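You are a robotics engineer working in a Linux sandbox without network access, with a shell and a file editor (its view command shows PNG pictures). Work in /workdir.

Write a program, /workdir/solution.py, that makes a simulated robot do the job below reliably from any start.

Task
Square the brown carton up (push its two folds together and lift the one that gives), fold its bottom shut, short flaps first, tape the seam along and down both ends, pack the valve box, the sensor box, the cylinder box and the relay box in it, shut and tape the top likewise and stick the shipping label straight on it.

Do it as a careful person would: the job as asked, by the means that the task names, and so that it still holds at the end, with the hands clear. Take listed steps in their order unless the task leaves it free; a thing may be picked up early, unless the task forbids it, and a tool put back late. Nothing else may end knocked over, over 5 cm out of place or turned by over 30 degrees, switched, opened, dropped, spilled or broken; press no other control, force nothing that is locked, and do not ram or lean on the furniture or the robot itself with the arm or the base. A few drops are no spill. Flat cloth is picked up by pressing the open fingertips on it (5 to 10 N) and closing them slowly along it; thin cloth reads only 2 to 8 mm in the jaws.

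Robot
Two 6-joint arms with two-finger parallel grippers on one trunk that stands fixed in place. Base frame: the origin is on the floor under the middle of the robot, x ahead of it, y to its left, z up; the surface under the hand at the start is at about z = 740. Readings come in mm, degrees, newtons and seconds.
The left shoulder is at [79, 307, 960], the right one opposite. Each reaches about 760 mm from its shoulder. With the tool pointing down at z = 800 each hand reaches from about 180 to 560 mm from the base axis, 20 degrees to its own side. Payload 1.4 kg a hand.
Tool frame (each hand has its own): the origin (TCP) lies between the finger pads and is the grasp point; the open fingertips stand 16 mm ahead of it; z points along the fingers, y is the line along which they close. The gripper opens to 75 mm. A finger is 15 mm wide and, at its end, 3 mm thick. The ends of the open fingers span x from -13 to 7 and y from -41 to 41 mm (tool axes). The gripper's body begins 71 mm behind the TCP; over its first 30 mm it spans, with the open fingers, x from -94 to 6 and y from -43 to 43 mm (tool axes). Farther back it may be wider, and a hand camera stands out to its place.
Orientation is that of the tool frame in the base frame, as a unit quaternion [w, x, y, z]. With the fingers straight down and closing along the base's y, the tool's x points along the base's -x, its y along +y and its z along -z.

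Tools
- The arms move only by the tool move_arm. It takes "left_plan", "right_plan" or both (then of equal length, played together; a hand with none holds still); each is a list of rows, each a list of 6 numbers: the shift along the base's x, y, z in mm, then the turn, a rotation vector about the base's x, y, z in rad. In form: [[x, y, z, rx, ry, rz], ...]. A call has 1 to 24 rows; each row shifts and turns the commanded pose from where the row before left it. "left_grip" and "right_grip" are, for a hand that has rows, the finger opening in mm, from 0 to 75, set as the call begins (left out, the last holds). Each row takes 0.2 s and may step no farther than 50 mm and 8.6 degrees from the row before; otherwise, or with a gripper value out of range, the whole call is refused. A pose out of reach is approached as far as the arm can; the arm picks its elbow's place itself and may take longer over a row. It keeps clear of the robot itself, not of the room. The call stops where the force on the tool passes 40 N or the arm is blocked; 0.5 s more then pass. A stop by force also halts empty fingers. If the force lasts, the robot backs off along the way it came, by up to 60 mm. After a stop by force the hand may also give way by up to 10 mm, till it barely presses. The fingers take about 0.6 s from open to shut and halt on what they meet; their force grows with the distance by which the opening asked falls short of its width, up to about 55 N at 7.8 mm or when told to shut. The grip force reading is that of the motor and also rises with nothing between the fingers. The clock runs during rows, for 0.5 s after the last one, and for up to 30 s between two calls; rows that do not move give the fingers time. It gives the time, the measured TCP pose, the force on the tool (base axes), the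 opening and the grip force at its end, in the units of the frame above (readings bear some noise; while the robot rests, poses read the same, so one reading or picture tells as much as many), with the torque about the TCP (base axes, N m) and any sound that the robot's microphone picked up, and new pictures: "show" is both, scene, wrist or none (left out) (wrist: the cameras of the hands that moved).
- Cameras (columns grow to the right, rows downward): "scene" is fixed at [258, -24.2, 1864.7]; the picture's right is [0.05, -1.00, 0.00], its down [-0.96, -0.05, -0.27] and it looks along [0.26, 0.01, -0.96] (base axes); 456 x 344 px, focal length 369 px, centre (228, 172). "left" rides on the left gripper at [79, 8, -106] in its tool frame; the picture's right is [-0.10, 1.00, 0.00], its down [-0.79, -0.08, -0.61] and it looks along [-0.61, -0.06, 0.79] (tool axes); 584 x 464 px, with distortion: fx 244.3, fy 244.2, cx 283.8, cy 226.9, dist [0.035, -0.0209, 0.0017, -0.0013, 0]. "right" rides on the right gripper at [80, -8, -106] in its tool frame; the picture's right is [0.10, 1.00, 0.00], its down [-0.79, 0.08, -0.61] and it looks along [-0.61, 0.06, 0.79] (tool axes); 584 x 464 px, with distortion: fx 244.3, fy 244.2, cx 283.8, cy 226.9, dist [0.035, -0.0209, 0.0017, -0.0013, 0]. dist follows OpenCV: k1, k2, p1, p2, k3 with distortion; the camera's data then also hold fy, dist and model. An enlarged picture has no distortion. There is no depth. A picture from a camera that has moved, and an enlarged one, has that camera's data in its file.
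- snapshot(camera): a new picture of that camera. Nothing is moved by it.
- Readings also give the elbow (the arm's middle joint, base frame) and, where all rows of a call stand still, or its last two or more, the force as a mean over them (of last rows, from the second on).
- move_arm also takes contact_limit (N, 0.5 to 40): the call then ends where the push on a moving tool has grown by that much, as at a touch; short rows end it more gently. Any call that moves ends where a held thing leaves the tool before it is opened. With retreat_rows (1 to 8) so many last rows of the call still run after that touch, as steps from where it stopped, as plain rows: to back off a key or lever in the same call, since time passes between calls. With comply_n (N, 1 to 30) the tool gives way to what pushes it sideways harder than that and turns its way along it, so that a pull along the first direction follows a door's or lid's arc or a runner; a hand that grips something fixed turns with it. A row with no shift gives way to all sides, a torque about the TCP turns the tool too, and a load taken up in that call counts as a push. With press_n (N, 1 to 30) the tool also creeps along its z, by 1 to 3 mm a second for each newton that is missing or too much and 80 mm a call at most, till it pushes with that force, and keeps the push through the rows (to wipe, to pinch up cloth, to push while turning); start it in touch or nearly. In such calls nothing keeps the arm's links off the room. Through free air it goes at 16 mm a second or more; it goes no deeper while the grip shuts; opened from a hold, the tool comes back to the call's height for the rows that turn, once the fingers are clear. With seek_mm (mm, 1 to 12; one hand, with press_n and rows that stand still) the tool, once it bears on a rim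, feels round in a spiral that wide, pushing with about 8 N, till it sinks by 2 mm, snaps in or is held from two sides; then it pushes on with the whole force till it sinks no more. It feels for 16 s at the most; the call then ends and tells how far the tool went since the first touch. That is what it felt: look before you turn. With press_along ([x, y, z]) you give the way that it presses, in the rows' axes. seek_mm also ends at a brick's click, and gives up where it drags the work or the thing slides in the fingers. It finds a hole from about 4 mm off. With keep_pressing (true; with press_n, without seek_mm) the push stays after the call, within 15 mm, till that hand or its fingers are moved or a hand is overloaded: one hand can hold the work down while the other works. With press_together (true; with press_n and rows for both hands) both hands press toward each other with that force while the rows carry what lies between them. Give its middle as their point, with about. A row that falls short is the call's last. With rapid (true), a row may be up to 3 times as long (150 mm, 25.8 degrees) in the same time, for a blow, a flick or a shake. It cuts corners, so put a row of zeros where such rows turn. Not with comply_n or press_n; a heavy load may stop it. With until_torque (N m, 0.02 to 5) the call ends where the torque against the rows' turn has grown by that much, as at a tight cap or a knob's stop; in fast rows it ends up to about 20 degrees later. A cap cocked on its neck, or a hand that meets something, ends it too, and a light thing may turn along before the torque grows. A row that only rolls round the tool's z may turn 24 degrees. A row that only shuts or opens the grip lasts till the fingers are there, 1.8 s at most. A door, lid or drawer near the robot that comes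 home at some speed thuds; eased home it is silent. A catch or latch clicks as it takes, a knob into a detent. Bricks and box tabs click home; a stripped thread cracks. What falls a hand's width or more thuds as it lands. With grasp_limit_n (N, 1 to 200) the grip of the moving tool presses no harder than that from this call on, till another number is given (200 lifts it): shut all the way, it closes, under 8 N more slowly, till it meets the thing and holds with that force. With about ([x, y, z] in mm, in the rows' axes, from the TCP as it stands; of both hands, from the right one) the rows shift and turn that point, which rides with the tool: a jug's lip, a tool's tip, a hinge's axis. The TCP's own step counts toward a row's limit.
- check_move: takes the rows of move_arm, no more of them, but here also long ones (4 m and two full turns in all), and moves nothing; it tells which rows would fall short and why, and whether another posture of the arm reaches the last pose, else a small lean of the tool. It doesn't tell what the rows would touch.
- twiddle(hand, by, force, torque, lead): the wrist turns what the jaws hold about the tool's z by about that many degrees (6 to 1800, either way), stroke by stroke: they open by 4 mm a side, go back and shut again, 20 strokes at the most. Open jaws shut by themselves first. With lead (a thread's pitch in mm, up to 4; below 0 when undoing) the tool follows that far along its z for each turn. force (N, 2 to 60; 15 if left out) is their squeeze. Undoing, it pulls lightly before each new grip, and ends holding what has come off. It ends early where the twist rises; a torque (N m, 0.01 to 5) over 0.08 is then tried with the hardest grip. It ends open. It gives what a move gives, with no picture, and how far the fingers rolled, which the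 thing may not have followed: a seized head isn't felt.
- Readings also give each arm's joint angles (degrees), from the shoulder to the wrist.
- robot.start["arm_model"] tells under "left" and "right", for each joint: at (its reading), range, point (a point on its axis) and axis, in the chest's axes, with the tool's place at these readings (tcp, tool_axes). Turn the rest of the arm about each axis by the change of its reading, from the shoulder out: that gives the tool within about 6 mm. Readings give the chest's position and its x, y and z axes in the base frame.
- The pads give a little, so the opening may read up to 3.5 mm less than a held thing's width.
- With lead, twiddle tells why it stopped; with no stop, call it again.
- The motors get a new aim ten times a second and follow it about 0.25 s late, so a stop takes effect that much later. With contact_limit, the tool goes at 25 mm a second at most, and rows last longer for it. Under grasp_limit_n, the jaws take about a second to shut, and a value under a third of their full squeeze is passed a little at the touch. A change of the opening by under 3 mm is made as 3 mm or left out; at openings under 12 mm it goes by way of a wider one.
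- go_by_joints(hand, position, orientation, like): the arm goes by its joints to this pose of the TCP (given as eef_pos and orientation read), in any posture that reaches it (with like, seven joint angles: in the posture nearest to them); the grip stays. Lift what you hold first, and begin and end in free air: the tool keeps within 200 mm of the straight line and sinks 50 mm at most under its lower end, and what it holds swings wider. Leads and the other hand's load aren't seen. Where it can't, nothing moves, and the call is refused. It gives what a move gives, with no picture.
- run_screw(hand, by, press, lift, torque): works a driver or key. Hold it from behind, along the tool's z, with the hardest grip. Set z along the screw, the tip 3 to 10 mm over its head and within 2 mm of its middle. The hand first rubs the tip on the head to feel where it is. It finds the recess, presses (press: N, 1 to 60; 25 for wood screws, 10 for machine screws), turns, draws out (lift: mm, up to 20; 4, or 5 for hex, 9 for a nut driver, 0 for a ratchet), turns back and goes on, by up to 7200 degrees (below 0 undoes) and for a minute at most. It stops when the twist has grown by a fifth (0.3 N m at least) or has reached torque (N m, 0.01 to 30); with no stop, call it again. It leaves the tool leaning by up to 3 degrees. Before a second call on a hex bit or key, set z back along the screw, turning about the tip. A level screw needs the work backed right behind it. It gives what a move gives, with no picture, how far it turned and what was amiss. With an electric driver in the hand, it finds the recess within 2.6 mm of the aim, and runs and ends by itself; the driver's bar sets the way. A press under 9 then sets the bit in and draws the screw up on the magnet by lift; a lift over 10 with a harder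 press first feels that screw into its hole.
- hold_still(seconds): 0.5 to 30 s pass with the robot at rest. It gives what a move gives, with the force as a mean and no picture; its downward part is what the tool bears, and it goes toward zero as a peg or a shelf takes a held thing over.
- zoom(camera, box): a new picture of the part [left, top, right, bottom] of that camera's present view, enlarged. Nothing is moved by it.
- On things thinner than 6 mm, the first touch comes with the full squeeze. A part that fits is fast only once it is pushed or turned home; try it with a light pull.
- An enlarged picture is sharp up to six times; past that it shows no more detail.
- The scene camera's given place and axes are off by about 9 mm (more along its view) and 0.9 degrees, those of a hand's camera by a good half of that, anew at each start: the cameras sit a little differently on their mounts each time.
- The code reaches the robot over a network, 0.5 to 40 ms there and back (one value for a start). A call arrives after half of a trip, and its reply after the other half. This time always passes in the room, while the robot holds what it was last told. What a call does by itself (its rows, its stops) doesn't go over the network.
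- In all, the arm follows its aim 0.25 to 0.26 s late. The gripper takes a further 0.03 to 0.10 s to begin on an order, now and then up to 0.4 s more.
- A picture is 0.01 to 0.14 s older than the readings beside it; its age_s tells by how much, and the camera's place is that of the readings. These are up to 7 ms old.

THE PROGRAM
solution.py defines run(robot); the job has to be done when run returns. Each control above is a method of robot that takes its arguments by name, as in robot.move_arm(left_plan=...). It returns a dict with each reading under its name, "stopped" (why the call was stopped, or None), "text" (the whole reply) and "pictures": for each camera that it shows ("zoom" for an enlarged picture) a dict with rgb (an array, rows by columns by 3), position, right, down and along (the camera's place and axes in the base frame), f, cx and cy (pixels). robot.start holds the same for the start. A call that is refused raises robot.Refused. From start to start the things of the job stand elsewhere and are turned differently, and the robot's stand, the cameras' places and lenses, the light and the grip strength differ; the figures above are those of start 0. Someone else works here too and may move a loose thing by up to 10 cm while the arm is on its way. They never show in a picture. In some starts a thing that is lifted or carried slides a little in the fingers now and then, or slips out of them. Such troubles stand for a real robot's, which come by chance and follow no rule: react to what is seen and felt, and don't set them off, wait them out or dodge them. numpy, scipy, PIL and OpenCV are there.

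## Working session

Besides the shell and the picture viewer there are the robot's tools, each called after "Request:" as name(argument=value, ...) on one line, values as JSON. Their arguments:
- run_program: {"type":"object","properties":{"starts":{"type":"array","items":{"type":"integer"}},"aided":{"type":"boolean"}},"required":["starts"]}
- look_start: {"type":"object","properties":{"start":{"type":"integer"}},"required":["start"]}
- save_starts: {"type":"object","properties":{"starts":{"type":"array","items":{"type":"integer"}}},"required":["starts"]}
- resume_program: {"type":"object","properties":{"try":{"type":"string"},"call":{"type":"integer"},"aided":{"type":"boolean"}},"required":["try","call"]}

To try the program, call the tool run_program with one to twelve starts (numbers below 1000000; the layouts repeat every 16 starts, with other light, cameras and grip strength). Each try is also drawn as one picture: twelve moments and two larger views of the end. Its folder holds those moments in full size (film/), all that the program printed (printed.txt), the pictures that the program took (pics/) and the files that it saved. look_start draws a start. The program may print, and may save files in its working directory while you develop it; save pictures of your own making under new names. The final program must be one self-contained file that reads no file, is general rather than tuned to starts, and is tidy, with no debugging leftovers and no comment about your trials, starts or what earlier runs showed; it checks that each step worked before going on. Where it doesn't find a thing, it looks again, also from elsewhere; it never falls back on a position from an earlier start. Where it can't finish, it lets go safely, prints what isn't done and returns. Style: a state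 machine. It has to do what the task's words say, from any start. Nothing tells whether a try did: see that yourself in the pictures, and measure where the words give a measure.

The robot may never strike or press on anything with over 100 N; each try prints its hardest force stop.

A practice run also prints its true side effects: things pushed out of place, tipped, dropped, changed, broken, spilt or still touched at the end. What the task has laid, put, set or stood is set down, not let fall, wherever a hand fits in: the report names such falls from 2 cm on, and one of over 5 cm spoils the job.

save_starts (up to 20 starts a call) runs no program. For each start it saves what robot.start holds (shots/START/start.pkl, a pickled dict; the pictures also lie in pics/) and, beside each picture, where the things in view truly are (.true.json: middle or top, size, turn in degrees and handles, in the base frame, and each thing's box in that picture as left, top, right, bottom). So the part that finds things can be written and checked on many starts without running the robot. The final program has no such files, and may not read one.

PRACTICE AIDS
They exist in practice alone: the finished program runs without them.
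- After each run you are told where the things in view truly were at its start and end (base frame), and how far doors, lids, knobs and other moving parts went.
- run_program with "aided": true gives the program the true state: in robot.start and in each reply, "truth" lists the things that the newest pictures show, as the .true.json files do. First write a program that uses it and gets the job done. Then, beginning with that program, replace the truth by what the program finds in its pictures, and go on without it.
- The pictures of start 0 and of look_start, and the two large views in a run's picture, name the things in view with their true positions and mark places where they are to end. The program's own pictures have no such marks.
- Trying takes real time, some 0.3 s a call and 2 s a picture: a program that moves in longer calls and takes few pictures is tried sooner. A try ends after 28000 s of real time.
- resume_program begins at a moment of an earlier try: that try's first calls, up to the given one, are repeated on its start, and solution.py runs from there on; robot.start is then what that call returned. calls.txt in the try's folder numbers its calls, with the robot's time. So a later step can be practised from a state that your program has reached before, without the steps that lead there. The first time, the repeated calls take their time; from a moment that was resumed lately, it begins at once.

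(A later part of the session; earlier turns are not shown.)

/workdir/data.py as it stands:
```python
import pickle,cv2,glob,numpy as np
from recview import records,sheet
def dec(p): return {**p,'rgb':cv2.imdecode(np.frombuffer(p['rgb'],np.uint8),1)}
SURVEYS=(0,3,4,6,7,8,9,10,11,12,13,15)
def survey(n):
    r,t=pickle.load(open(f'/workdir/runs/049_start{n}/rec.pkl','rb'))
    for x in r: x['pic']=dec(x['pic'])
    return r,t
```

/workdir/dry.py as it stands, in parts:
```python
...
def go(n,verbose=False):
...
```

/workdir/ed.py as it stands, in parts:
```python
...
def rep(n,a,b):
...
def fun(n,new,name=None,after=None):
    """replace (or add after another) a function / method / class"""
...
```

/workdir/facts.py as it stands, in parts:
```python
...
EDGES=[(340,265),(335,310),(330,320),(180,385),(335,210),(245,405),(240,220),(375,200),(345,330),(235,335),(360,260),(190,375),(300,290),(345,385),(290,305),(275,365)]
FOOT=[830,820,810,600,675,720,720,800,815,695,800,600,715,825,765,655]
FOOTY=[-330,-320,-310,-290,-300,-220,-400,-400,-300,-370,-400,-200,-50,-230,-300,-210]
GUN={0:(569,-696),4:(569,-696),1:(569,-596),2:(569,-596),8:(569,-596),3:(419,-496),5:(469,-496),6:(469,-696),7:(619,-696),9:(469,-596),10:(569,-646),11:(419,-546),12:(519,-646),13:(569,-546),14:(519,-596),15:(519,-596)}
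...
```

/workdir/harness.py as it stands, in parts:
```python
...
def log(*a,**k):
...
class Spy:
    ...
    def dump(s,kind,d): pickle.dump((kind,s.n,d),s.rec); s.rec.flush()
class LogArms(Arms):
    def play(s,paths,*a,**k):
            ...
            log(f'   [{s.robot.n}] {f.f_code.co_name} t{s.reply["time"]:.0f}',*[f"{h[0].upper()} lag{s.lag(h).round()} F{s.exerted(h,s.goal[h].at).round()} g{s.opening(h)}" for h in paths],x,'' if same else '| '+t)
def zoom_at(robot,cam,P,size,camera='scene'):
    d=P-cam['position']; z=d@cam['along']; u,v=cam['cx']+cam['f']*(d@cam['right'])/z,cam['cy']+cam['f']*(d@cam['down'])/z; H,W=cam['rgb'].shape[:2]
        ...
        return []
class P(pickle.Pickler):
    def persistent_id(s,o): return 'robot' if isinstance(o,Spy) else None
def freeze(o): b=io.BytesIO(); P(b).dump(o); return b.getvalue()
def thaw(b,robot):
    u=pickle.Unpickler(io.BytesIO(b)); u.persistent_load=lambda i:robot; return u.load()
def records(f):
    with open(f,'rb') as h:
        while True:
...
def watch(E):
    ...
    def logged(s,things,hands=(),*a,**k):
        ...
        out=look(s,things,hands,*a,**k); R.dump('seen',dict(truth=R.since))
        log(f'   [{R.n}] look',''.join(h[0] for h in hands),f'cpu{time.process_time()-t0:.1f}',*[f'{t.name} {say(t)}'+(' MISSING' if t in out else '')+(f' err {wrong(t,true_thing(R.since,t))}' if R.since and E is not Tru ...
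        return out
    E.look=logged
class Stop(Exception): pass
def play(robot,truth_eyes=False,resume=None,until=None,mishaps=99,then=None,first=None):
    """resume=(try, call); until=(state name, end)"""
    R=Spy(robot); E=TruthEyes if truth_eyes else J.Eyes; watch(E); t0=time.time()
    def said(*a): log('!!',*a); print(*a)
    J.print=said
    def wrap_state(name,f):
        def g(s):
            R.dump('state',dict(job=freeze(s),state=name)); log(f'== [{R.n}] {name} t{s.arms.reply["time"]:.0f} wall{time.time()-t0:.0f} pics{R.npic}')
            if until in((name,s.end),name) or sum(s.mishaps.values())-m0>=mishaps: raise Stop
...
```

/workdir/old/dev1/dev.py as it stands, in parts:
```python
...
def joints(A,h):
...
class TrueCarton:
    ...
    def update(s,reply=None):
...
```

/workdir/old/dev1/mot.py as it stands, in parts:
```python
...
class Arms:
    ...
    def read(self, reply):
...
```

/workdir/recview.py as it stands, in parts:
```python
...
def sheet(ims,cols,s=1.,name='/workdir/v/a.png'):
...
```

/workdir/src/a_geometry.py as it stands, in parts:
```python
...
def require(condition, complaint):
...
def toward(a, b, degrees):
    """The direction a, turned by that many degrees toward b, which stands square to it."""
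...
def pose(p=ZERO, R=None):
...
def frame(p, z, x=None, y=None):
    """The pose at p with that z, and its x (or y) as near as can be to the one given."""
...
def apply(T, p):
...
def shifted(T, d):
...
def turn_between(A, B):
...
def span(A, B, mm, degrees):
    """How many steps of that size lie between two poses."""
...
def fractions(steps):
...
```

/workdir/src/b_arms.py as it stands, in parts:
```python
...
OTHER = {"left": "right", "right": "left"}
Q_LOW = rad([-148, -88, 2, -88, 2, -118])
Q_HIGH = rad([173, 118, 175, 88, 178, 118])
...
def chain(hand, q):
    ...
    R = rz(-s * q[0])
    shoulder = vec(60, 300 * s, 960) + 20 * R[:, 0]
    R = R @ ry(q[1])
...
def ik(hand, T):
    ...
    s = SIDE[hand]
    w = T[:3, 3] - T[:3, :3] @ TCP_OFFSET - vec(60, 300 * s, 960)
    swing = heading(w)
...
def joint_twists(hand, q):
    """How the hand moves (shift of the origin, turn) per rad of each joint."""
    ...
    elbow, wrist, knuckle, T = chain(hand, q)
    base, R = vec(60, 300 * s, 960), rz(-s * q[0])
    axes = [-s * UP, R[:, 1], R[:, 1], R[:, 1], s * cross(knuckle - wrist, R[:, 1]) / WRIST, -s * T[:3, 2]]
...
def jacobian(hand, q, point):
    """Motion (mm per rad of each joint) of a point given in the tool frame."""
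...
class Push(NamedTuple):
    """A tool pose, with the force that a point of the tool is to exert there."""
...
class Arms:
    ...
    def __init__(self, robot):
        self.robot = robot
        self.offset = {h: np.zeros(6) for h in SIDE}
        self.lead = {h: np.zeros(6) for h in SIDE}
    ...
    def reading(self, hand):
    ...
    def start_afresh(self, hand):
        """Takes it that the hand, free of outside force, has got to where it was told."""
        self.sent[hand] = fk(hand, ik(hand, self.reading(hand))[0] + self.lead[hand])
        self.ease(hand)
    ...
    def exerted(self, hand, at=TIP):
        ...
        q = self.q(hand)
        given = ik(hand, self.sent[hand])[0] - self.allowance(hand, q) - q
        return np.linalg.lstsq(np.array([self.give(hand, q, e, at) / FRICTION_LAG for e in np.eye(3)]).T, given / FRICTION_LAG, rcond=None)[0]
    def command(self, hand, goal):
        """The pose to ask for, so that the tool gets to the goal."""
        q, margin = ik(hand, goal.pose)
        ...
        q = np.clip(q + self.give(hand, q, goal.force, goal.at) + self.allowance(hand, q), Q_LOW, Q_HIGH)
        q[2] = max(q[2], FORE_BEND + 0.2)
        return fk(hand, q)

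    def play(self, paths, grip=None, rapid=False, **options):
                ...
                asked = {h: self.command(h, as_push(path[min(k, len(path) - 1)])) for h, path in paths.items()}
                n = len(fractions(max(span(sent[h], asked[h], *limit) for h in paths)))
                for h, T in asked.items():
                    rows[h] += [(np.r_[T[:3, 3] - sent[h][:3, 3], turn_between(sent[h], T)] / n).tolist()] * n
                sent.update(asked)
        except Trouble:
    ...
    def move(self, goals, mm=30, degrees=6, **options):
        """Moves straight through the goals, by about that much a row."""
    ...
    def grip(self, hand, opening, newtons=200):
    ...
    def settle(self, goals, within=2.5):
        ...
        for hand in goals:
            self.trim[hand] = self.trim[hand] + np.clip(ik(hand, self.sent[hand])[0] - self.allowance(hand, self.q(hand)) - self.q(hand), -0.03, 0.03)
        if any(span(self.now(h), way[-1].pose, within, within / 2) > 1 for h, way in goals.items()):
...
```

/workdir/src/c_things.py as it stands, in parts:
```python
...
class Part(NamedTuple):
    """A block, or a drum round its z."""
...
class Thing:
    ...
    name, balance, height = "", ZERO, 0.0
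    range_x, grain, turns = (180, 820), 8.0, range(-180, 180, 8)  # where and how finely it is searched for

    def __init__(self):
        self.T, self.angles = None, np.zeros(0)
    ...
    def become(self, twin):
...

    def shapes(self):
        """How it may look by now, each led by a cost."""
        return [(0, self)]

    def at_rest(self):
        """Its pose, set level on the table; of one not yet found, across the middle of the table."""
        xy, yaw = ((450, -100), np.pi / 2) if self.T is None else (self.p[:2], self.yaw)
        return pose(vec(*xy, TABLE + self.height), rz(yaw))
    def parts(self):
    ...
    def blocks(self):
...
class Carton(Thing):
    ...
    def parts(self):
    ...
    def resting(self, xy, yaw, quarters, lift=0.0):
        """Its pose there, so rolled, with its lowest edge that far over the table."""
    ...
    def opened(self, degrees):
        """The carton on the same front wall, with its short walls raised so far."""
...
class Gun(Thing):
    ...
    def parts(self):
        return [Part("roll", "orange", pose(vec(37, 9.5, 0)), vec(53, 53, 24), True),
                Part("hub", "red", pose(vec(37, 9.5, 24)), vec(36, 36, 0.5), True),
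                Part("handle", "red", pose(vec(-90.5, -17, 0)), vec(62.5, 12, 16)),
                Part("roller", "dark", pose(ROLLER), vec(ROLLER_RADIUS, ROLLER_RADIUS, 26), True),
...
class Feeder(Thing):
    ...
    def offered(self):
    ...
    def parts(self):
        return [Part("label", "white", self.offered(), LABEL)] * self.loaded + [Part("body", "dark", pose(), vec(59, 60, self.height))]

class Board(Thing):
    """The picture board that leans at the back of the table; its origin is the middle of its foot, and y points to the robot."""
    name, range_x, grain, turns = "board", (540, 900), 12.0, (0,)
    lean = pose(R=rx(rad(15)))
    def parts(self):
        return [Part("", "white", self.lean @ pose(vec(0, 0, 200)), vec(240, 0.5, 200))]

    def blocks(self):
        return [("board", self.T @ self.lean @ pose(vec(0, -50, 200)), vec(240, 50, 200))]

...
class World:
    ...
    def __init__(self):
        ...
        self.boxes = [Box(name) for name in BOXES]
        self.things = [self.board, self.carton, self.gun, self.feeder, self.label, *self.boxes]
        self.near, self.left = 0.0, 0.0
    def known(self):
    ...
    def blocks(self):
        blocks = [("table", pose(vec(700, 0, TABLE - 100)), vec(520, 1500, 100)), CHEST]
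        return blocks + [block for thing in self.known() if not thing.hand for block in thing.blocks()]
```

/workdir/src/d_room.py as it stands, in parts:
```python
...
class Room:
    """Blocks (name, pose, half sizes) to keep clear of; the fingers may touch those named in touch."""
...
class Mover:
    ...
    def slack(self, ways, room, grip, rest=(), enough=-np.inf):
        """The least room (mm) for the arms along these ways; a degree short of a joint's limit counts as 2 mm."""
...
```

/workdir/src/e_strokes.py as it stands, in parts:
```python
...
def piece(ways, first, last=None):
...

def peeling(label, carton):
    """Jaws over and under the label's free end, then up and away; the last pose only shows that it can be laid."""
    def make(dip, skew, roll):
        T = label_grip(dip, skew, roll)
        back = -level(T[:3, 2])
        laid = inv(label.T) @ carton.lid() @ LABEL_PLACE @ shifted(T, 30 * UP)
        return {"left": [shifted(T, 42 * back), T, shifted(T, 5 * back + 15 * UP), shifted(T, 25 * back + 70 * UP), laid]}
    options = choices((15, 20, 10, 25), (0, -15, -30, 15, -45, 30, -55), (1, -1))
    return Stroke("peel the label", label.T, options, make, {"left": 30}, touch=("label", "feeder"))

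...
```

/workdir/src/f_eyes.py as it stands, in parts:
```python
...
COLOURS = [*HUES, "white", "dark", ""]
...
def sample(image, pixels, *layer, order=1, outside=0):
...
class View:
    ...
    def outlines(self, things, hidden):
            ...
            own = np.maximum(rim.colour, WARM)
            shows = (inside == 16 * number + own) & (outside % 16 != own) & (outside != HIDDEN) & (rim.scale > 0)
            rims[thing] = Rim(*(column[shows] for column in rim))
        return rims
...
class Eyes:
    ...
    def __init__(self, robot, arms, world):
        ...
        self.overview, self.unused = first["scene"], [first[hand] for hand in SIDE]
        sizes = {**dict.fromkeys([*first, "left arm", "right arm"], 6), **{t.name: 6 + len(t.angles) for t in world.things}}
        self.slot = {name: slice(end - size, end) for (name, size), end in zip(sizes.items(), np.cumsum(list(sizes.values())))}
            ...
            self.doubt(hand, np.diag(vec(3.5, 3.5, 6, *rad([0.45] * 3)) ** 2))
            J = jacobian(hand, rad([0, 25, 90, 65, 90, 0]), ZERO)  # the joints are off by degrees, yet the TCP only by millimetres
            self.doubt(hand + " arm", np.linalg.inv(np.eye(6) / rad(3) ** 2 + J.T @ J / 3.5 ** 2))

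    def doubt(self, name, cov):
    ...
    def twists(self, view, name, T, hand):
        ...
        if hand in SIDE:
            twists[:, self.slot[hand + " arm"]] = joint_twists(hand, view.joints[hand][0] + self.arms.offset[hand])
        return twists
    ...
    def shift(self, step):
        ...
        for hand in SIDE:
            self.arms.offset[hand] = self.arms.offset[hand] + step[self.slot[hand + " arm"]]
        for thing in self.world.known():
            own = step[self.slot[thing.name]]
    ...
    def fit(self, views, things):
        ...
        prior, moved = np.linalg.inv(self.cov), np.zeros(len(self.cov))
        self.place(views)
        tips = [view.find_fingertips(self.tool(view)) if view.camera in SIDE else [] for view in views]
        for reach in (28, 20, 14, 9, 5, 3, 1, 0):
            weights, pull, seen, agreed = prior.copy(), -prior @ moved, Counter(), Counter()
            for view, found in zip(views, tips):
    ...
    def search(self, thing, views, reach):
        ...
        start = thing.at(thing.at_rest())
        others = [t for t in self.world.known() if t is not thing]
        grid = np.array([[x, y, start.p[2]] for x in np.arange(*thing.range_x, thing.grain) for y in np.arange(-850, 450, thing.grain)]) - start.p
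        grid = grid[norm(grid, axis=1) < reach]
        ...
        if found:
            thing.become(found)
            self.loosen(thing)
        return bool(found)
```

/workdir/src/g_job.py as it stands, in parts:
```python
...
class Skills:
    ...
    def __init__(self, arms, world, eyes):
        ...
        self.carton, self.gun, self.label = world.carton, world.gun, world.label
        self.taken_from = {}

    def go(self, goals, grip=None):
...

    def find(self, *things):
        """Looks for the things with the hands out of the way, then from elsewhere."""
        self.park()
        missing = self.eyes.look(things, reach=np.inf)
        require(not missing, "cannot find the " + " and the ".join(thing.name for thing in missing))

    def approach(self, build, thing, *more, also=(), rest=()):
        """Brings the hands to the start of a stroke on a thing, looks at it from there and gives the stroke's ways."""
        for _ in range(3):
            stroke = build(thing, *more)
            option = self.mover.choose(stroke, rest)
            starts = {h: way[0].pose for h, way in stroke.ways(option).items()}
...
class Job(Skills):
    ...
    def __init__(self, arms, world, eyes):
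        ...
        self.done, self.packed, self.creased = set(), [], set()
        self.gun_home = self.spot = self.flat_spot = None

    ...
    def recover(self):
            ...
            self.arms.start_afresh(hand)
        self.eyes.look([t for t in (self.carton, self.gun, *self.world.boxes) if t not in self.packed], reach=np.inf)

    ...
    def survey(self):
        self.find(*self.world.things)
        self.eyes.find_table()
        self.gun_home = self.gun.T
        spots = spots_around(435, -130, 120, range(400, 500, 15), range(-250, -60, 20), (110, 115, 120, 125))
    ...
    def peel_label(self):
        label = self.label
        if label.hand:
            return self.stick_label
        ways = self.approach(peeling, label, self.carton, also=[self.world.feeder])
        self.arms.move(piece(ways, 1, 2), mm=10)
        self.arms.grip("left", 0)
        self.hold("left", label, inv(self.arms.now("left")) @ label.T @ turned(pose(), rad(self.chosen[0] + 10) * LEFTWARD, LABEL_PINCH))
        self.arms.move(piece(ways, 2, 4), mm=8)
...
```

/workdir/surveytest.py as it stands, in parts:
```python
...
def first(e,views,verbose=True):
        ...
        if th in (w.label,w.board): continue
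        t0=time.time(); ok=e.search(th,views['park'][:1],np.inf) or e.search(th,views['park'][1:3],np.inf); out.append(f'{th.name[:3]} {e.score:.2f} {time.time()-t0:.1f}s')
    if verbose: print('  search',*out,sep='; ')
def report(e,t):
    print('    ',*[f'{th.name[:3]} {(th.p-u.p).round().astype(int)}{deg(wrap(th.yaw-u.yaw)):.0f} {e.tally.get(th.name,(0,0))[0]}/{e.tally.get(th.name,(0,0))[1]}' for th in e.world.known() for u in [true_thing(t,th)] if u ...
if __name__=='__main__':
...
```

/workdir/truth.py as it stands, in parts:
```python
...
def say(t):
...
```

```bash
cd /workdir && export OMP_NUM_THREADS=1 && python3 - <<'EOF'
from ed import *
rep('b','''Q_LOW = rad(''','''NOMINAL_BASE = {hand: vec(60, 300 * side, 960) for hand, side in SIDE.items()}
BASE = dict(NOMINAL_BASE)  # set right as the cameras learn where the arms truly stand
Q_LOW = rad(''')
rep('b','shoulder = vec(60, 300 * s, 960) + 20','shoulder = BASE[hand] + 20')
rep('b','TCP_OFFSET - vec(60, 300 * s, 960)','TCP_OFFSET - BASE[hand]')
rep('b','base, R = vec(60, 300 * s, 960), rz','base, R = BASE[hand], rz')
rep('b','''        self.robot = robot
        self.offset''','''        BASE.update(NOMINAL_BASE)
        self.robot = robot
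        self.offset''')
rep('b','''        self.sent[hand] = fk(hand, ik(hand, self.reading(hand))[0] + self.lead[hand])''','''        self.sent[hand] = ik(hand, shifted(self.reading(hand), BASE[hand] - NOMINAL_BASE[hand]))[0] + self.lead[hand]''')
rep('b','given = ik(hand, self.sent[hand])[0] - ','given = self.sent[hand] - ')
rep('b','np.clip(ik(hand, self.sent[hand])[0] - ','np.clip(self.sent[hand] - ')
rep('b','"""The pose to ask for, so','"""The joint angles to ask for, so')
rep('b','''FORE_BEND + 0.2)
        return fk(hand, q)''','''FORE_BEND + 0.2)
        return q''')
rep('b','''                n = len(fractions(max(span(sent[h], asked[h], *limit) for h in paths)))
                for h, T in asked.items():
                    rows[h] += [(np.r_[T[:3, 3] - sent[h][:3, 3], turn_between(sent[h], T)] / n).tolist()] * n
''','''                legs = {h: (fk(h, sent[h]), fk(h, asked[h])) for h in paths}
                n = len(fractions(max(span(*leg, *limit) for leg in legs.values())))
                for h, (A, B) in legs.items():
                    rows[h] += [(np.r_[B[:3, 3] - A[:3, 3], turn_between(A, B)] / n).tolist()] * n
''')
rep('f','''            J = jacobian(hand, rad([0, 25, 90, 65, 90, 0]), ZERO)  # the joints are off by degrees, yet the TCP only by millimetres
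            self.doubt(hand + " arm", np.linalg.inv(np.eye(6) / rad(3) ** 2 + J.T @ J / 3.5 ** 2))
''','''            A = np.diag(vec(*rad([0.6, 0.6, 0.6, 2.5, 2.5, 2.5]), 3, 3, 3))
            A[6:, :6] = -jacobian(hand, rad([0, 25, 90, 65, 90, 0]), ZERO) @ A[:6, :6]  # joints are off by degrees, yet the TCP only by millimetres
            self.doubt(hand + " arm", A @ A.T)
''')
rep('f','''{**dict.fromkeys([*first, "left arm", "right arm"], 6), ''','''{**dict.fromkeys(first, 6), "left arm": 9, "right arm": 9, ''')
rep('f','''= joint_twists(hand, view.joints[hand][0] + self.arms.offset[hand])''','''= np.hstack([joint_twists(hand, view.joints[hand][0] + self.arms.offset[hand]), np.eye(6, 3)])''')
rep('f','''step[self.slot[hand + " arm"]]
''','''step[self.slot[hand + " arm"]][:6]
            BASE[hand] = BASE[hand] + step[self.slot[hand + " arm"]][6:]
''')
rep('surveytest.py',"*[deg(o) for o in e.arms.offset.values()]","*[f'{deg(o)}{(BASE[h]-NOMINAL_BASE[h]).round()}' for h,o in e.arms.offset.items()]")
EOF
python3 surveytest.py 0 4 6 7 8 9 10 11 12 13 15 3 | cut -c1-280 | grep -v 'search\|refuted \[\]' | sed 's/  */ /g'
```

```text
0
 ; car [1 1 1]-0 1250/1254; val [1 2 0]-1 258/267; cyl [0 2 0]0 279/279; [-0.1 0.3 0. 1.7 -0.7 1.3][8. 4. 2.]; [-0.4 0. 0.1 1.3 -1.2 -1.2][ 7. -3. 1.]
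4
 ; car [-3 -2 0]-0 1096/1133; fee [-4 -6 1]-1 433/502; val [-1 -3 0]0 175/178; cyl [-2 -2 0]0 245/245; [ 0. 0.4 0.1 -1.7 -0.9 1.6][-5. 5. 6.]; [-0.6 -0.4 -0.1 -0.6 -1.8 -0.4][-5. -4. -0.]
6
 ; car [0 1 0]-0 1195/1223; tap [-2 1 0]-1 293/296; fee [2 1 1]-1 350/430; val [1 1 0]-1 175/175; cyl [-1 1 0]0 223/223; [ 0.1 0.2 -0.1 -1.4 -0.2 -2.2][-7. 1. 2.]; [ 0.1 0.6 -0. -0.4 0.5 -4.5][-1. 4. 6.]
 ; car [-3 -1 1]0 359/387; tap [-3 -1 0]-1 258/280; fee [-1 0 -1]-1 22/22; val [-2 0 -1]-0 20/20; cyl [-4 0 0]0 46/46; [-0.3 0.9 -0. -1.3 0.1 -2.6][-4. -2. 6.]; [ 0.1 0.7 -0.2 -0.2 0.5 -4.6][-2. 3. 6.]
 ; car [-3 -1 1]0 366/383; tap [-3 1 1]-0 189/224; fee [-3 1 -1]-1 146/171; val [-4 1 -1]-0 63/65; cyl [-5 -1 0]0 0/0; [-0.1 1.1 -0. -1.1 0.4 -2.6][-3. -2. 5.]; [ 0.3 0.7 -0.8 0.3 0.6 -4.7][-2. 3. -1.]
7
 ; car [-4 -2 0]-0 1133/1154; val [-1 -1 0]-0 275/282; cyl [-2 -2 0]1 274/275; [-0.3 0.2 0.1 -0.8 -1.5 3.8][-3. 5. 4.]; [-0.6 0.5 -0.1 -0.2 -1.7 -0.7][-2. -4. 3.]
8
 ; car [3 5 0]0 1320/1324; fee [5 8 0]1 373/429; val [3 9 0]2 185/186; cyl [0 6 0]0 272/272; [ 0. 0. -0. -2.2 -1.1 -1.1][-10. 4. 2.]; [-0.7 -0. -0.1 -2.3 -3. -2.5][-9. -3. 3.]
9
 ; car [-2 3 1]0 1331/1350; tap [-1 1 0]0 460/481; fee [0 3 0]0 393/443; val [-2 5 0]1 303/305; cyl [-2 4 0]-0 189/189; [-0.1 0. -0.1 -0.9 1.9 2.9][-4. -0. 2.]; [ 0.2 0.4 -0.1 -1.7 0.4 -1.6][-8. 1. 4.]
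 ; car [-2 3 1]-0 360/361; tap [-1 1 0]0 245/282; fee [0 3 0]0 62/72; val [-1 4 0]1 34/34; cyl [-2 3 0]-0 44/44; [-0.1 0.5 -0.2 -1.1 2.1 2.9][-6. -1. 4.]; [ 0.3 0.2 -0.1 -1.6 0.5 -1.5][-8. 1. 4.]
 ; car [-2 3 1]0 387/387; tap [-2 1 0]0 244/271; fee [-1 3 0]0 123/163; val [-2 5 0]1 38/39; cyl [-3 4 0]-0 0/0; [ 0.1 0.6 -0. -1.3 2.2 2.9][-5. -2. 4.]; [ 0.5 0.3 -0.6 -1.2 0.7 -1.4][-9. 2. 1.]
10
 ; car [4 0 1]0 1258/1258; val [4 1 0]0 306/312; cyl [ 3 -1 0]0 214/214; [ 0.4 0.1 0.2 2.9 -0.4 0.3][15. 6. 1.]; [-0.3 -0. 0.3 2.6 -0.2 -3.1][14. 2. 1.]
11
 ; car [-1 1 0]-0 1269/1276; fee [1 2 0]-2 489/563; val [-1 1 0]0 213/227; cyl [-2 3 0]1 200/200; [ 0.5 0. 0.1 1.6 3.9 -2.4][ 7. -7. 2.]; [ 0.2 0.2 -0. -0.4 0.9 -0.9][-1. -0. 3.]
 refuted ['feeder']
 ; car [-1 1 0]-0 329/331; fee [1 2 0]-2 22/47; val [-1 1 0]0 10/15; cyl [-2 3 0]1 14/14; [ 0.5 0. 0.1 1.6 3.9 -2.4][ 7. -7. 2.]; [ 0.2 0.2 -0. -0.4 0.9 -0.9][-1. -0. 3.]
 ; car [-2 0 1]-0 285/285; fee [0 1 0]-1 107/146; val [-2 0 0]0 0/0; cyl [-3 2 0]1 0/0; [ 0.2 0.7 0.4 0.9 4. -2.8][ 7. -10. 4.]; [ 0.3 0.1 0.4 -0.6 1.1 -0.7][-1. -0. 4.]
12
 ; car [5 2 0]0 844/848; fee [7 4 0]1 403/435; val [3 2 0]0 162/164; cyl [2 4 0]1 187/187; [ 0. 0. 0.2 2.7 -1.3 -1. ][13. 4. 2.]; [-0. -0.2 0.1 -0. -2. 2.1][ 4. -7. 1.]
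13
 ; car [4 3 1]1 1325/1330; fee [6 6 0]-0 376/414; val [3 4 0]0 304/312; cyl [1 3 0]0 265/265; [-0.1 -0.1 -0.4 -2.7 -0.8 -1. ][-13. 4. 2.]; [ 0. 0.3 -0. -1.1 -0.9 -0.7][-2. -2. 5.]
15
 ; car [-6 3 1]-0 1332/1337; fee [2 3 0]1 406/439; val [-6 5 0]0 284/285; cyl [-5 4 0]1 270/271; [ 0.3 0. -0. 0.6 -0.7 -0.7][-1. 7. -0.]; [ 0.8 -0. 0.1 4.3 2.6 3. ][14. 3. -2.]
3
 ; car [-4 0 1]-0 1271/1287; tap [-3 -1 0]1 492/535; fee [-1 -4 0]-3 409/480; val [-3 2 0]1 323/324; cyl [-3 1 0]-0 193/193; [ 0.2 0.4 0. 2.3 -0.7 2.7][8. 7. 2.]; [-0.2 0.1 0.2 3.5 -1.3 2.4][14. -5. -1.]
 ; car [-4 0 1]-0 356/356; tap [-4 -1 0]0 274/306; fee [-1 -3 0]-2 154/156; val [-3 1 0]1 40/42; cyl [-3 1 0]-0 34/34; [-0.4 1. 0.3 1.8 -0.7 2. ][8. 3. 7.]; [-0.4 0. 0.4 3.4 -1.4 2.3][13. -5. -0.]
 ; car [-4 0 1]-0 250/250; tap [-4 0 0]1 250/286; fee [-1 -3 0]-2 142/156; val [-3 1 0]1 71/71; cyl [-3 1 0]-0 0/0; [-0.3 1. 0.5 1.6 -0.7 1.8][9. 3. 6.]; [-0.4 0.1 -0.2 3.9 -1.5 2.1][13. -4. -4.]
```

```bash
cd /workdir && export OMP_NUM_THREADS=1 && python3 - <<'EOF'
from ed import *
rep('c','''"board", (540, 900), 12.0, (0,)''','''"board", (540, 900), 7.0, range(-14, 15, 2)
    stands_out_to = 90.0''')
rep('c','''  # where and how finely it is searched for
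''','''  # where and how finely it is searched for
    stands_out_to = np.inf
''')
rep('c','[self.board, self.carton,','[self.carton,')
rep('c','for thing in self.known() if not thing.hand for','for thing in [self.board, *self.things] if thing.T is not None and not thing.hand for')
rep('f',' & (rim.scale > 0)\n','\n            shows &= (rim.scale > 0) & (rim.point[:, 2] < TABLE + thing.stands_out_to)\n')
rep('f','''        others = [t for t in self.world.known() if t is not thing]
''','')
rep('f','''            thing.become(found)
            self.loosen(thing)
        return bool(found)
''','''            thing.become(found)
        return bool(found)

    def look(self, things, hands=(), everywhere=False):
        """Looks with the scene camera and these hands' cameras; gives those of the things that it does not find."""
        self.place([self.overview])
        views = [self.scene_view(() if everywhere else things), *map(self.hand_view, hands)]
        self.place(views)
        for hand in SIDE:
            slot = self.slot[hand + " arm"]
            self.cov[slot, slot] += np.diag(vec(*rad([0.1, 0.1, 0.1, 0.3, 0.3, 0.3]), 0.3, 0.3, 0.3) ** 2)
        missing = [thing for thing in things if thing.T is None and not self.search(thing, views, np.inf)]
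        searched = set()
        for thing in set(things) - set(missing):
            self.loosen(thing)
        while refuted := self.fit(views + self.unused, [thing for thing in self.world.known() if thing not in missing]):
            for thing in refuted:
                if thing.hand or thing in searched or not self.search(thing, views, np.inf if everywhere else 160):
                    missing.append(thing)
                searched.add(thing)
                self.loosen(thing)
        self.unused = []
        return [thing for thing in things if thing in missing]

    def find_table(self):
        """Finds the bright rim at the table's near and left edges, and the board at its back."""
        view, world = self.overview, self.world

        def edge(lines, inward):
            inside, outside = (sample(view.light, view.project(lines + d * inward)[0], outside=np.nan) for d in (5, -6))
            return lines[np.nan_to_num(np.clip(inside - outside, 0, 0.5)).mean(1).argmax(), 0]
        world.near = edge(np.array([[[x, y, TABLE] for y in range(-650, 190, 10)] for x in range(160, 420, 3)]), AHEAD)[0]
        world.left = edge(np.array([[[world.near + x, y, TABLE] for x in range(20, 400, 10)] for y in range(170, 450, 3)]), -LEFTWARD)[1]
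        return self.search(world.board, [view], np.inf)

    def taped(self):
        """Whether the last picture shows tape along the carton's upper seam."""
        seam = apply(self.world.carton.lid(), [[s, across, 0] for s in range(-100, 101, 10) for across in (-6, 6)])
        return sample(self.latest.maps, self.latest.project(seam)[0], COLOURS.index("orange")).mean() > 0.7
''')
rep('f','''        self.place(views)
        for hand in SIDE:
            slot''','''        self.place(views)
        self.latest = views[0]
        for hand in SIDE:
            slot''')
rep('surveytest.py',"; out.append(f'{th.name[:3]}","; ok and e.loosen(th); out.append(f'{th.name[:3]}")
EOF
cat > t.py <<'EOF'
from surveytest import *
ims=[]
for n in SURVEYS:
    e,views,t=load(n); w=e.world; first(e,views,False); e.fit(views['park']+views['start'][1:],w.known()); v=e.overview=views['park'][0]
    print(n,e.find_table(),round(e.score,2),w.near,w.left,facts.EDGES[n],say(w.board),facts.FOOT[n],facts.FOOTY[n],'gun',say(w.gun),facts.GUN[n],'label',w.feeder.angles*[100,100,57], wrong(w.label.at(w.feeder.T@w.feeder.offered()),true_thing(t,w.label)))
    im=overlay(e,v)
    for P in ([[w.near,-700,740],[w.near,w.left,740],[800,w.left,740]],apply(w.board.T@w.board.lean,[[-240,0,300],[-240,0,0],[240,0,0],[240,0,300]]) if w.board.T is not None else [ZERO]):
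        cv2.polylines(im,[np.int32(2*v.project(np.array(P,float))[0])],False,(0,255,255),1)
    ims.append(im)
sheet(ims,4,.8)
EOF
python3 t.py
```

```text
0 True 0.74 334.0 281.0 (340, 265) (813,-318,740) y90 830 -330 gun ? (569, -696) label [-0.1  1.5 -1.2] [ 0.9  2.  -0.2] [-0.1 -0.   0.4]
3 True 0.7 181.0 428.0 (180, 385) (631,-241,740) y82 600 -290 gun (416,-497,769) y11 (419, -496) label [-1.6  1.4  3. ] [-2.3  0.3 -0.2] [-0.1 -0.1 -0.1]
4 True 0.69 328.0 224.0 (335, 210) (687,-276,740) y90 675 -300 gun ? (569, -696) label [0.7 2.8 0.3] [-2.5 -2.5  0.3] [ 0.2  0.1 -0.2]
6 True 0.68 235.0 230.0 (240, 220) (708,-430,740) y90 720 -400 gun (467,-695,769) y9 (469, -696) label [-2.3 -1.7  1.3] [0.  0.2 0.1] [ 0.3 -0.1 -0.1]
7 True 0.79 379.0 227.0 (375, 200) (820,-514,740) y94 800 -400 gun ? (619, -696) label [0.5 0.6 1.9] [-1.3 -3.1  0.1] [ 0.1  0.  -0.7]
8 True 0.72 334.0 335.0 (345, 330) (813,-325,740) y90 815 -300 gun (572,-590,769) y11 (569, -596) label [-1.8 -1.3 -0.3] [ 2.8  5.7 -0.3] [ 0.1 -0.1  0.6]
9 True 0.72 235.0 332.0 (235, 335) (687,-402,740) y88 695 -370 gun (468,-595,769) y10 (469, -596) label [-0.8  0.6 -0.4] [-0.2  3.3 -0.2] [ 0.1 -0.   0.1]
10 True 0.61 337.0 278.0 (360, 260) (806,-346,740) y82 800 -400 gun (573,-647,769) y10 (569, -646) label [-0.6 -1.4  0.8] [5.3 0.5 0.1] [ 0.4 -0.2 -0.3]
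11 True 0.79 181.0 380.0 (190, 375) (610,-227,740) y94 600 -200 gun ? (419, -546) label [-0.6 -1.4  1.1] [-0.1  1.9 -0.1] [ 0.2 -0.3 -0.5]
12 True 0.53 289.0 284.0 (300, 290) (722,-241,740) y100 715 -50 gun (525,-645,769) y11 (519, -646) label [-1.5  1.8 -0.4] [ 5.4  4.5 -0.2] [-0.   0.2  0.5]
13 True 0.53 337.0 383.0 (345, 385) (806,-143,740) y92 825 -230 gun (576,-544,769) y11 (569, -546) label [-1.5 -1.6  0.6] [ 4.1  4.8 -0.6] [-0.1 -0.2  0.5]
15 True 0.59 277.0 332.0 (275, 365) (687,-185,740) y84 655 -210 gun (513,-596,769) y12 (519, -596) label [-4.4  1.4 -1. ] [-2.6  3.5 -0.5] [ 0.4 -0.2  0.1]
```

View /workdir/v/a.png

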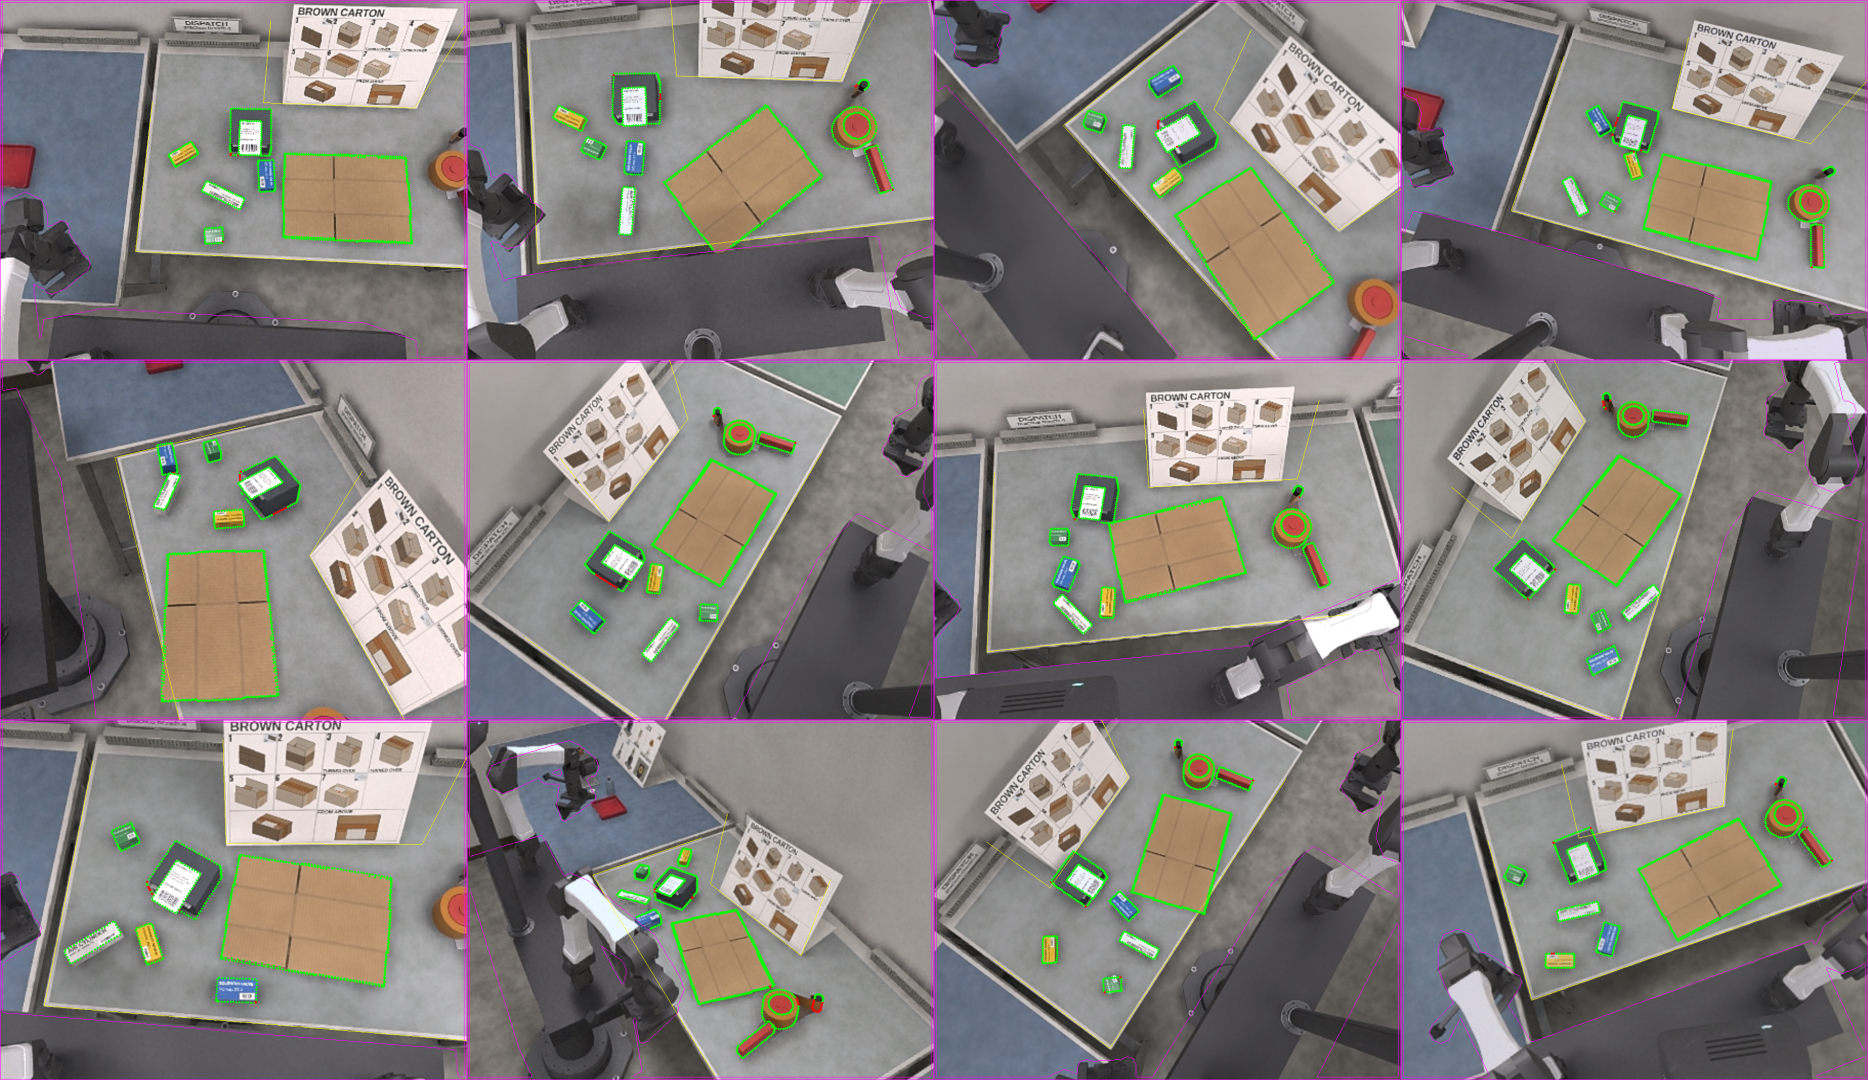

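```bash
cd /workdir && export OMP_NUM_THREADS=1 && python3 - <<'EOF'
from ed import *
rep('c','vec(240, 0.5, 200)','vec(212, 0.5, 200)')
rep('c','vec(240, 50, 200)','vec(225, 50, 200)')
rep('f','''            inside, outside = (sample(view.light, view.project(lines + d * inward)[0], outside=np.nan) for d in (5, -6))
            return lines[np.nan_to_num(np.clip(inside - outside, 0, 0.5)).mean(1).argmax(), 0]''','''            outside, *inside = (sample(view.light, view.project(lines + d * inward)[0], outside=np.nan) for d in (-6, 5, 20, 35))
            return lines[np.nan_to_num(np.clip(np.min(inside, axis=0) - outside, 0, 0.5)).mean(1).argmax(), 0]''')
EOF
cat > t.py <<'EOF'
from surveytest import *
from collections import defaultdict
D=defaultdict(list)
for n in (3,6,9,8,10,13,15,12):
    e,views,t=load(n); w=e.world; first(e,views,False); vs=views['park']+views['start'][1:]; e.fit(vs,w.known()); e.overview=vs[0]
    print(n,e.find_table(),round(e.score,2),w.near,w.left,facts.EDGES[n],say(w.board))
    def collect(vs):
      for v in vs:
        for th,rim in v.outlines(w.known(),v.hidden(e.arms.offset)).items():
            if len(rim.part)<4: continue
            m=v.misses(rim,3+4*rim.scale)/rim.scale; P=th.parts()
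            for k,o,x,s in zip(rim.part,rim.out,m,rim.scale):
                if np.isfinite(x) and s>.45:
                    o=o@th.T[:3,:3]; D[th.name+' '+(P[k].name if th.name!='carton' else '')+' '+('s' if v.camera=='scene' else 'w')].append([*o,*((np.hypot(*o[:2]),0,abs(o[2])) if P[k].drum else abs(o)),x])
    collect(vs)
    for tag in list(views)[2:]:
        for h in SIDE: s=e.slot[h+' arm']; e.cov[s,s]+=np.diag(vec(*rad([.3]*6),1,1,1)**2)
        e.fit(views[tag],w.known()); collect(views[tag])
for k,r in sorted(D.items()):
    r=np.array(r); A=r[:,:6]; s=np.linalg.solve(A.T@A+.3*np.eye(6),A.T@r[:,6]); print(k,len(r),'shift',s[:3],'grow',s[3:],'rms %.1f'%(A@s-r[:,6]).std())
EOF
python3 t.py
```

```text
3 True 0.89 181.0 431.0 (180, 385) (624,-276,740) y82
6 True 0.82 235.0 230.0 (240, 220) (708,-402,740) y90
9 True 0.93 232.0 335.0 (235, 335) (687,-374,740) y88
8 True 0.9 334.0 338.0 (345, 330) (813,-290,740) y90
10 True 0.74 337.0 281.0 (360, 260) (806,-381,740) y82
13 True 0.61 337.0 386.0 (345, 385) (806,-171,740) y92
15 True 0.79 274.0 338.0 (275, 365) (687,-220,740) y84
12 True 0.76 286.0 287.0 (300, 290) (729,-269,740) y100
carton  s 3034 shift [-0.5 -0.1  0.1] grow [ 0.8 -0.   0.1] rms 1.0
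carton  w 5228 shift [ 0.   0.6 -0.2] grow [ 0.4  0.  -0.2] rms 1.2
cylinder box top s 322 shift [ 0.  -0.1 -0.9] grow [ 0.5 -0.3  0. ] rms 0.7
cylinder box top w 1170 shift [ 0.1  0.  -0. ] grow [ 0.3 -0.1 -0.1] rms 0.7
feeder body s 602 shift [  1.7  -0.2 -11.1] grow [-6.4  0.6 14.4] rms 3.5
feeder body w 883 shift [ 1.5  1.1 -1.2] grow [-3.4 -0.7  1.3] rms 3.1
feeder label s 456 shift [ 0.   0.1 -0. ] grow [0.6 0.5 0.3] rms 0.6
feeder label w 578 shift [-0.4 -0.1  0.5] grow [1.3 0.3 0.2] rms 0.7
relay box  s 270 shift [-0.2 -0.3  0.3] grow [-0.9  0.  -1. ] rms 1.8
relay box  w 897 shift [-0.2  0.  -0.2] grow [-1.1 -0.4 -0.2] rms 1.8
sensor box  s 434 shift [-0.1 -0.1  0.1] grow [-0.1 -0.9 -0.9] rms 0.7
sensor box  w 728 shift [0.  0.1 0.1] grow [-0.1 -0.3  0.1] rms 0.8
tape gun handle s 32 shift [1.8 3.3 1.4] grow [ 1.4 -0.7 -2.5] rms 1.2
tape gun handle w 573 shift [ 2.9 -0.4 -1.6] grow [ 1.9 -1.7 -1.9] rms 1.8
tape gun hub s 73 shift [-0.1 -0.4 -0.3] grow [ 1.2  0.  -0.6] rms 0.4
tape gun hub w 877 shift [-0.4 -0.2  0.6] grow [0.8 0.  0.4] rms 1.1
tape gun roll s 147 shift [ 0.8 -2.1 -2.6] grow [-1.7  0.   4.8] rms 2.7
tape gun roll w 860 shift [ 0.2 -0.8 -0.2] grow [-0.2  0.   1.2] rms 2.2
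tape gun roller w 192 shift [-1.4  1.2 -1.3] grow [-1.   0.   2.4] rms 1.2
valve box  s 434 shift [ 0.1 -0.2  0.4] grow [-0.3 -0.8 -1.8] rms 1.0
valve box  w 1278 shift [0.1 0.5 0.1] grow [-0.2 -1.1 -0.6] rms 1.3
```

```bash
cd /workdir && export OMP_NUM_THREADS=1 && python3 - <<'EOF'
from ed import *
rep('c','Part("body", "dark", pose(), vec(59, 60, self.height))','Part("body", "dark", pose(vec(2, 0, 0)), vec(55, 60, self.height))')
rep('c','pose(vec(-90.5, -17, 0)), vec(62.5, 12, 16)','pose(vec(-89, -17, 0)), vec(63, 10.5, 14.5)')
rep('c','vec(36, 36, 0.5)','vec(37, 37, 0.5)')
rep('c','''    def at_rest(self):
        T = super''','''    def shapes(self):
        if self.quarters == 1:
            return [(0, self.opened(degrees)) for degrees in ((2, 30, 50, 70, 90) if self.squareness > 4 else (2,))]
        return [(0, self), (0.05, self.at(self.resting(self.p, self.yaw, self.quarters - 1)))]

    def at_rest(self):
        T = super''')
rep('f','''        searched = set()
        for thing in set(things) - set(missing):
            self.loosen(thing)''','''        searched = set()
        for thing in (thing for thing in things if thing not in missing):
            if everywhere and len(thing.shapes()) > 1:
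                self.search(thing, views[:1], 160)
            self.loosen(thing)''')
rep('e','''def peeling(label, carton):
    """Jaws over and under the label's free end, then up and away; the last pose only shows that it can be laid."""
''','''def peeling(feeder, carton):
    """Jaws over and under the label's free end, then up and away; the last pose only shows that it can be laid."""
    label = feeder.T @ feeder.offered()

''')
rep('e','laid = inv(label.T) @ carton.lid() @ LABEL_PLACE @ shifted','laid = inv(label) @ carton.lid() @ LABEL_PLACE @ shifted')
rep('e','label.T, options, make, {"left": 30}, touch=("label", "feeder"))','label, options, make, {"left": 30}, touch=("feeder",))')
rep('g','''LOOSE = ''','''LOOKOUTS = [(hand, frame(vec(400, y, 1000), toward(-UP, AHEAD, 25), x=-AHEAD)) for hand, y in (("right", -620), ("left", 200), ("right", -220))]
LOOSE = ''')
fun('g','''
    def find(self, *things):
        """Looks for the things with the hands out of the way, then with the hands' cameras from elsewhere."""
        self.park()
        missing = self.eyes.look(things, everywhere=True)
        for hand, T in LOOKOUTS:
            if missing and self.mover.slack({hand: [Push(T)]}, Room(self.world.blocks()), {hand: 75}) > 10:
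                self.go({hand: T}, {hand: 75})
                missing = self.eyes.look(missing, [hand], everywhere=True)
        require(not missing, "cannot find the " + " and the ".join(thing.name for thing in missing))
''')
rep('g','''if t not in self.packed], reach=np.inf)''','''if t not in self.packed], everywhere=True)''')
rep('g','''        self.find(*self.world.things)
        self.eyes.find_table()
''','''        self.find(self.carton, self.world.feeder, *self.world.boxes)
        require(self.eyes.find_table(), "cannot find the back of the table")
        self.find(self.gun)
''')
rep('g','''        self.gun_home = self.spot = self.flat_spot = None''','''        self.gun_home = self.gun_spots = self.spot = self.packing_spot = self.open_spot = self.flat_spot = None''')
rep('g','''        self.taken_from = {}
''','''        self.taken_from, self.chosen = {}, None
''')
rep('g','''self.approach(peeling, label, self.carton, also=[self.world.feeder])
        self.arms.move(piece(ways, 1, 2), mm=10)
        self.arms.grip("left", 0)
''','''self.approach(peeling, feeder, self.carton)
        self.arms.move(piece(ways, 1, 2), mm=10)
        self.arms.grip("left", 0)
        label.T, feeder.loaded = feeder.T @ feeder.offered(), False
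''')
rep('g','''        label = self.label
        if label.hand:''','''        label, feeder = self.label, self.world.feeder
        if label.hand:''')
import re
s=open('harness.py').read()
a=s.index('def zoom_at'); b=s.index('class P(')
s=s[:a]+s[b:]
s=s.replace("P(b).dump(o)","P(b).dump((o,dict(BASE)))").replace("return u.load()","o,base=u.load(); BASE.update(base); return o")
s=s.replace("def persistent_id(s,o): return 'robot' if isinstance(o,Spy) else None","""def persistent_id(s,o): return 'robot' if isinstance(o,Spy) else None
    def reducer_override(s,o):
        if isinstance(o,View): return (object.__new__,(View,),{**{k:v for k,v in vars(o).items() if k not in('rgb','maps','light','blank')},'light':Shape(o.light.shape)})
        return NotImplemented
class Shape:
    def __init__(s,shape): s.shape=shape""")
s=s.replace(" and E is not TruthEyes","").replace("truth_eyes=False,","").replace("E=TruthEyes if truth_eyes else J.Eyes","E=J.Eyes")
s=s.replace("""else '')+';' for t in things])""","""else '')+' %d/%d;'%s.tally.get(t.name,(0,0)) for t in things])""")
s=s.replace("""    E.look=logged
""","""    E.look=logged
    fit,search=E.fit,E.search
    def fit2(s,*a):
        out=fit(s,*a)
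        if out: log('      refuted',*[t.name+' %d/%d'%s.tally[t.name] for t in out])
        return out
    def search2(s,t,*a):
        out=search(s,t,*a); log(f'      search {t.name} {s.score:.2f} {say(t) if out else None}'); return out
    E.fit,E.search=fit2,search2
""")
open('harness.py','w').write(s)
EOF
cat > solution.py <<'EOF'
import sys; sys.path.insert(0,'/workdir')
from harness import play
def run(robot): play(robot,mishaps=3)
EOF
cat dry.py
```

```text
"""offline dry run of the job with perfect arms and eyes"""
import sys,time,pickle; sys.path.insert(0,'/workdir/src')
import g_job as J
from g_job import *
from facts import *
np.set_printoptions(precision=0,suppress=True,linewidth=200)
def soft(c,m):
    if not c and m.startswith(('no ','cannot')) and 'tape came' not in m: raise Trouble(m)
J.require=soft
class Robot:
    class Refused(Exception): pass
class FakeArms(Arms):
    def __init__(s):
        s.robot=Robot(); s.offset={h:np.zeros(6) for h in SIDE}; s.lead=dict(s.offset); s.trim=dict(s.offset); s.weight={h:(0,ZERO) for h in SIDE}
        s.goal={'left':Push(frame(vec(295,410,1000),-UP,x=-AHEAD)),'right':Push(frame(vec(322,-229,955),-UP,x=-AHEAD))}; s.sent={h:s.aim(h) for h in SIDE}; s.g={h:75 for h in SIDE}; s.t=0; s.n=0; s.heard='rip snap'
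    def q(s,h): return ik(h,s.aim(h))[0]
    def opening(s,h):
        t=s.world.held(h); return max(s.g[h],t.width if t else 0)
    def play(s,paths,grip=None,rapid=False,**o):
        for h,p in paths.items():
            for g in p: s.sent[h]=s.command(h,as_push(g))
        s.g.update(grip or {}); n=max(map(len,paths.values())); s.t+=.2*n+.55*(1+n//24)+(.8 if o else 0); s.n+=1
    def settle(s,g): s.move(g)
class FakeEyes:
    def __init__(s,w,A): s.w,s.A,s.n=w,A,0
    def look(s,things,hands=(),reach=0,**k):
        s.n+=1+len(hands)
        for t in s.w.things:
            if t.hand: t.T=s.A.now(t.hand)@t.grasp
        return []
    def __getattr__(s,n): return lambda *a,**k: True
def world(n):
    w=World(); T=pickle.load(open('/workdir/layouts.pkl','rb'))[n]; T.setdefault('brown carton',dict(centre=[480,-250,742],yaw=-100))
    P=lambda t,d=0: pose(t['centre'],rz(rad(t['yaw']+d)))
    for b in w.boxes: b.T=P(T[b.name])
    c=P(T['brown carton'],180); w.carton.T=w.carton.resting(apply(c,vec(-75,0,0)),heading(c[:3,0]),1)
    w.label.T=P(T['shipping label'],90); w.feeder.T=w.label.T@pose(vec(31,0,-37.6))
    fixtures(w,n); return w
def go(n,verbose=False):
    w=world(n); A=FakeArms(); A.world=w; E=FakeEyes(w,A); j=Job(A,w,E); out=[]; t0=time.process_time()
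    def xy(T): return f'({T[0,3]:.0f},{T[1,3]:.0f},{deg(heading(T[:3,0])):.0f})'
    while j.state and len(out)<70:
        name=j.state.__name__; t=time.process_time(); s=A.t
        try: j.state=j.state()
        except Trouble as e:
            out.append(f'!!{name}: {e}')
            if verbose: import traceback; traceback.print_exc()
            break
        out.append(name)
        if verbose: print(name,f'cpu {time.process_time()-t:.1f} sim {A.t-s:.1f}',[o for o in getattr(j,'chosen',[]) if np.ndim(o)==0])
    c=Counter(out)
    print(n,*([xy(j.spot)] if j.spot is not None else []),*([xy(j.flat_spot),xy(j.open_spot),xy(j.packing_spot)] if j.flat_spot is not None else []),f"room {c['make_room']-1} pack {c['pack']-5} gun {c['fetch_gun']-2}/{c['return_gun']-1} sim {A.t:.0f} calls {A.n} pics {E.n} cpu {time.process_time()-t0:.0f}",out[-1],flush=True)
    return j
if __name__=='__main__':
    ns=[int(a) for a in sys.argv[1:]] or range(16)
    if len(ns)==1: go(ns[0],True)
    else:
        import multiprocessing as mp
        def f(n): go(n)
        with mp.get_context('fork').Pool(2) as p: p.map(f,ns,1)
```

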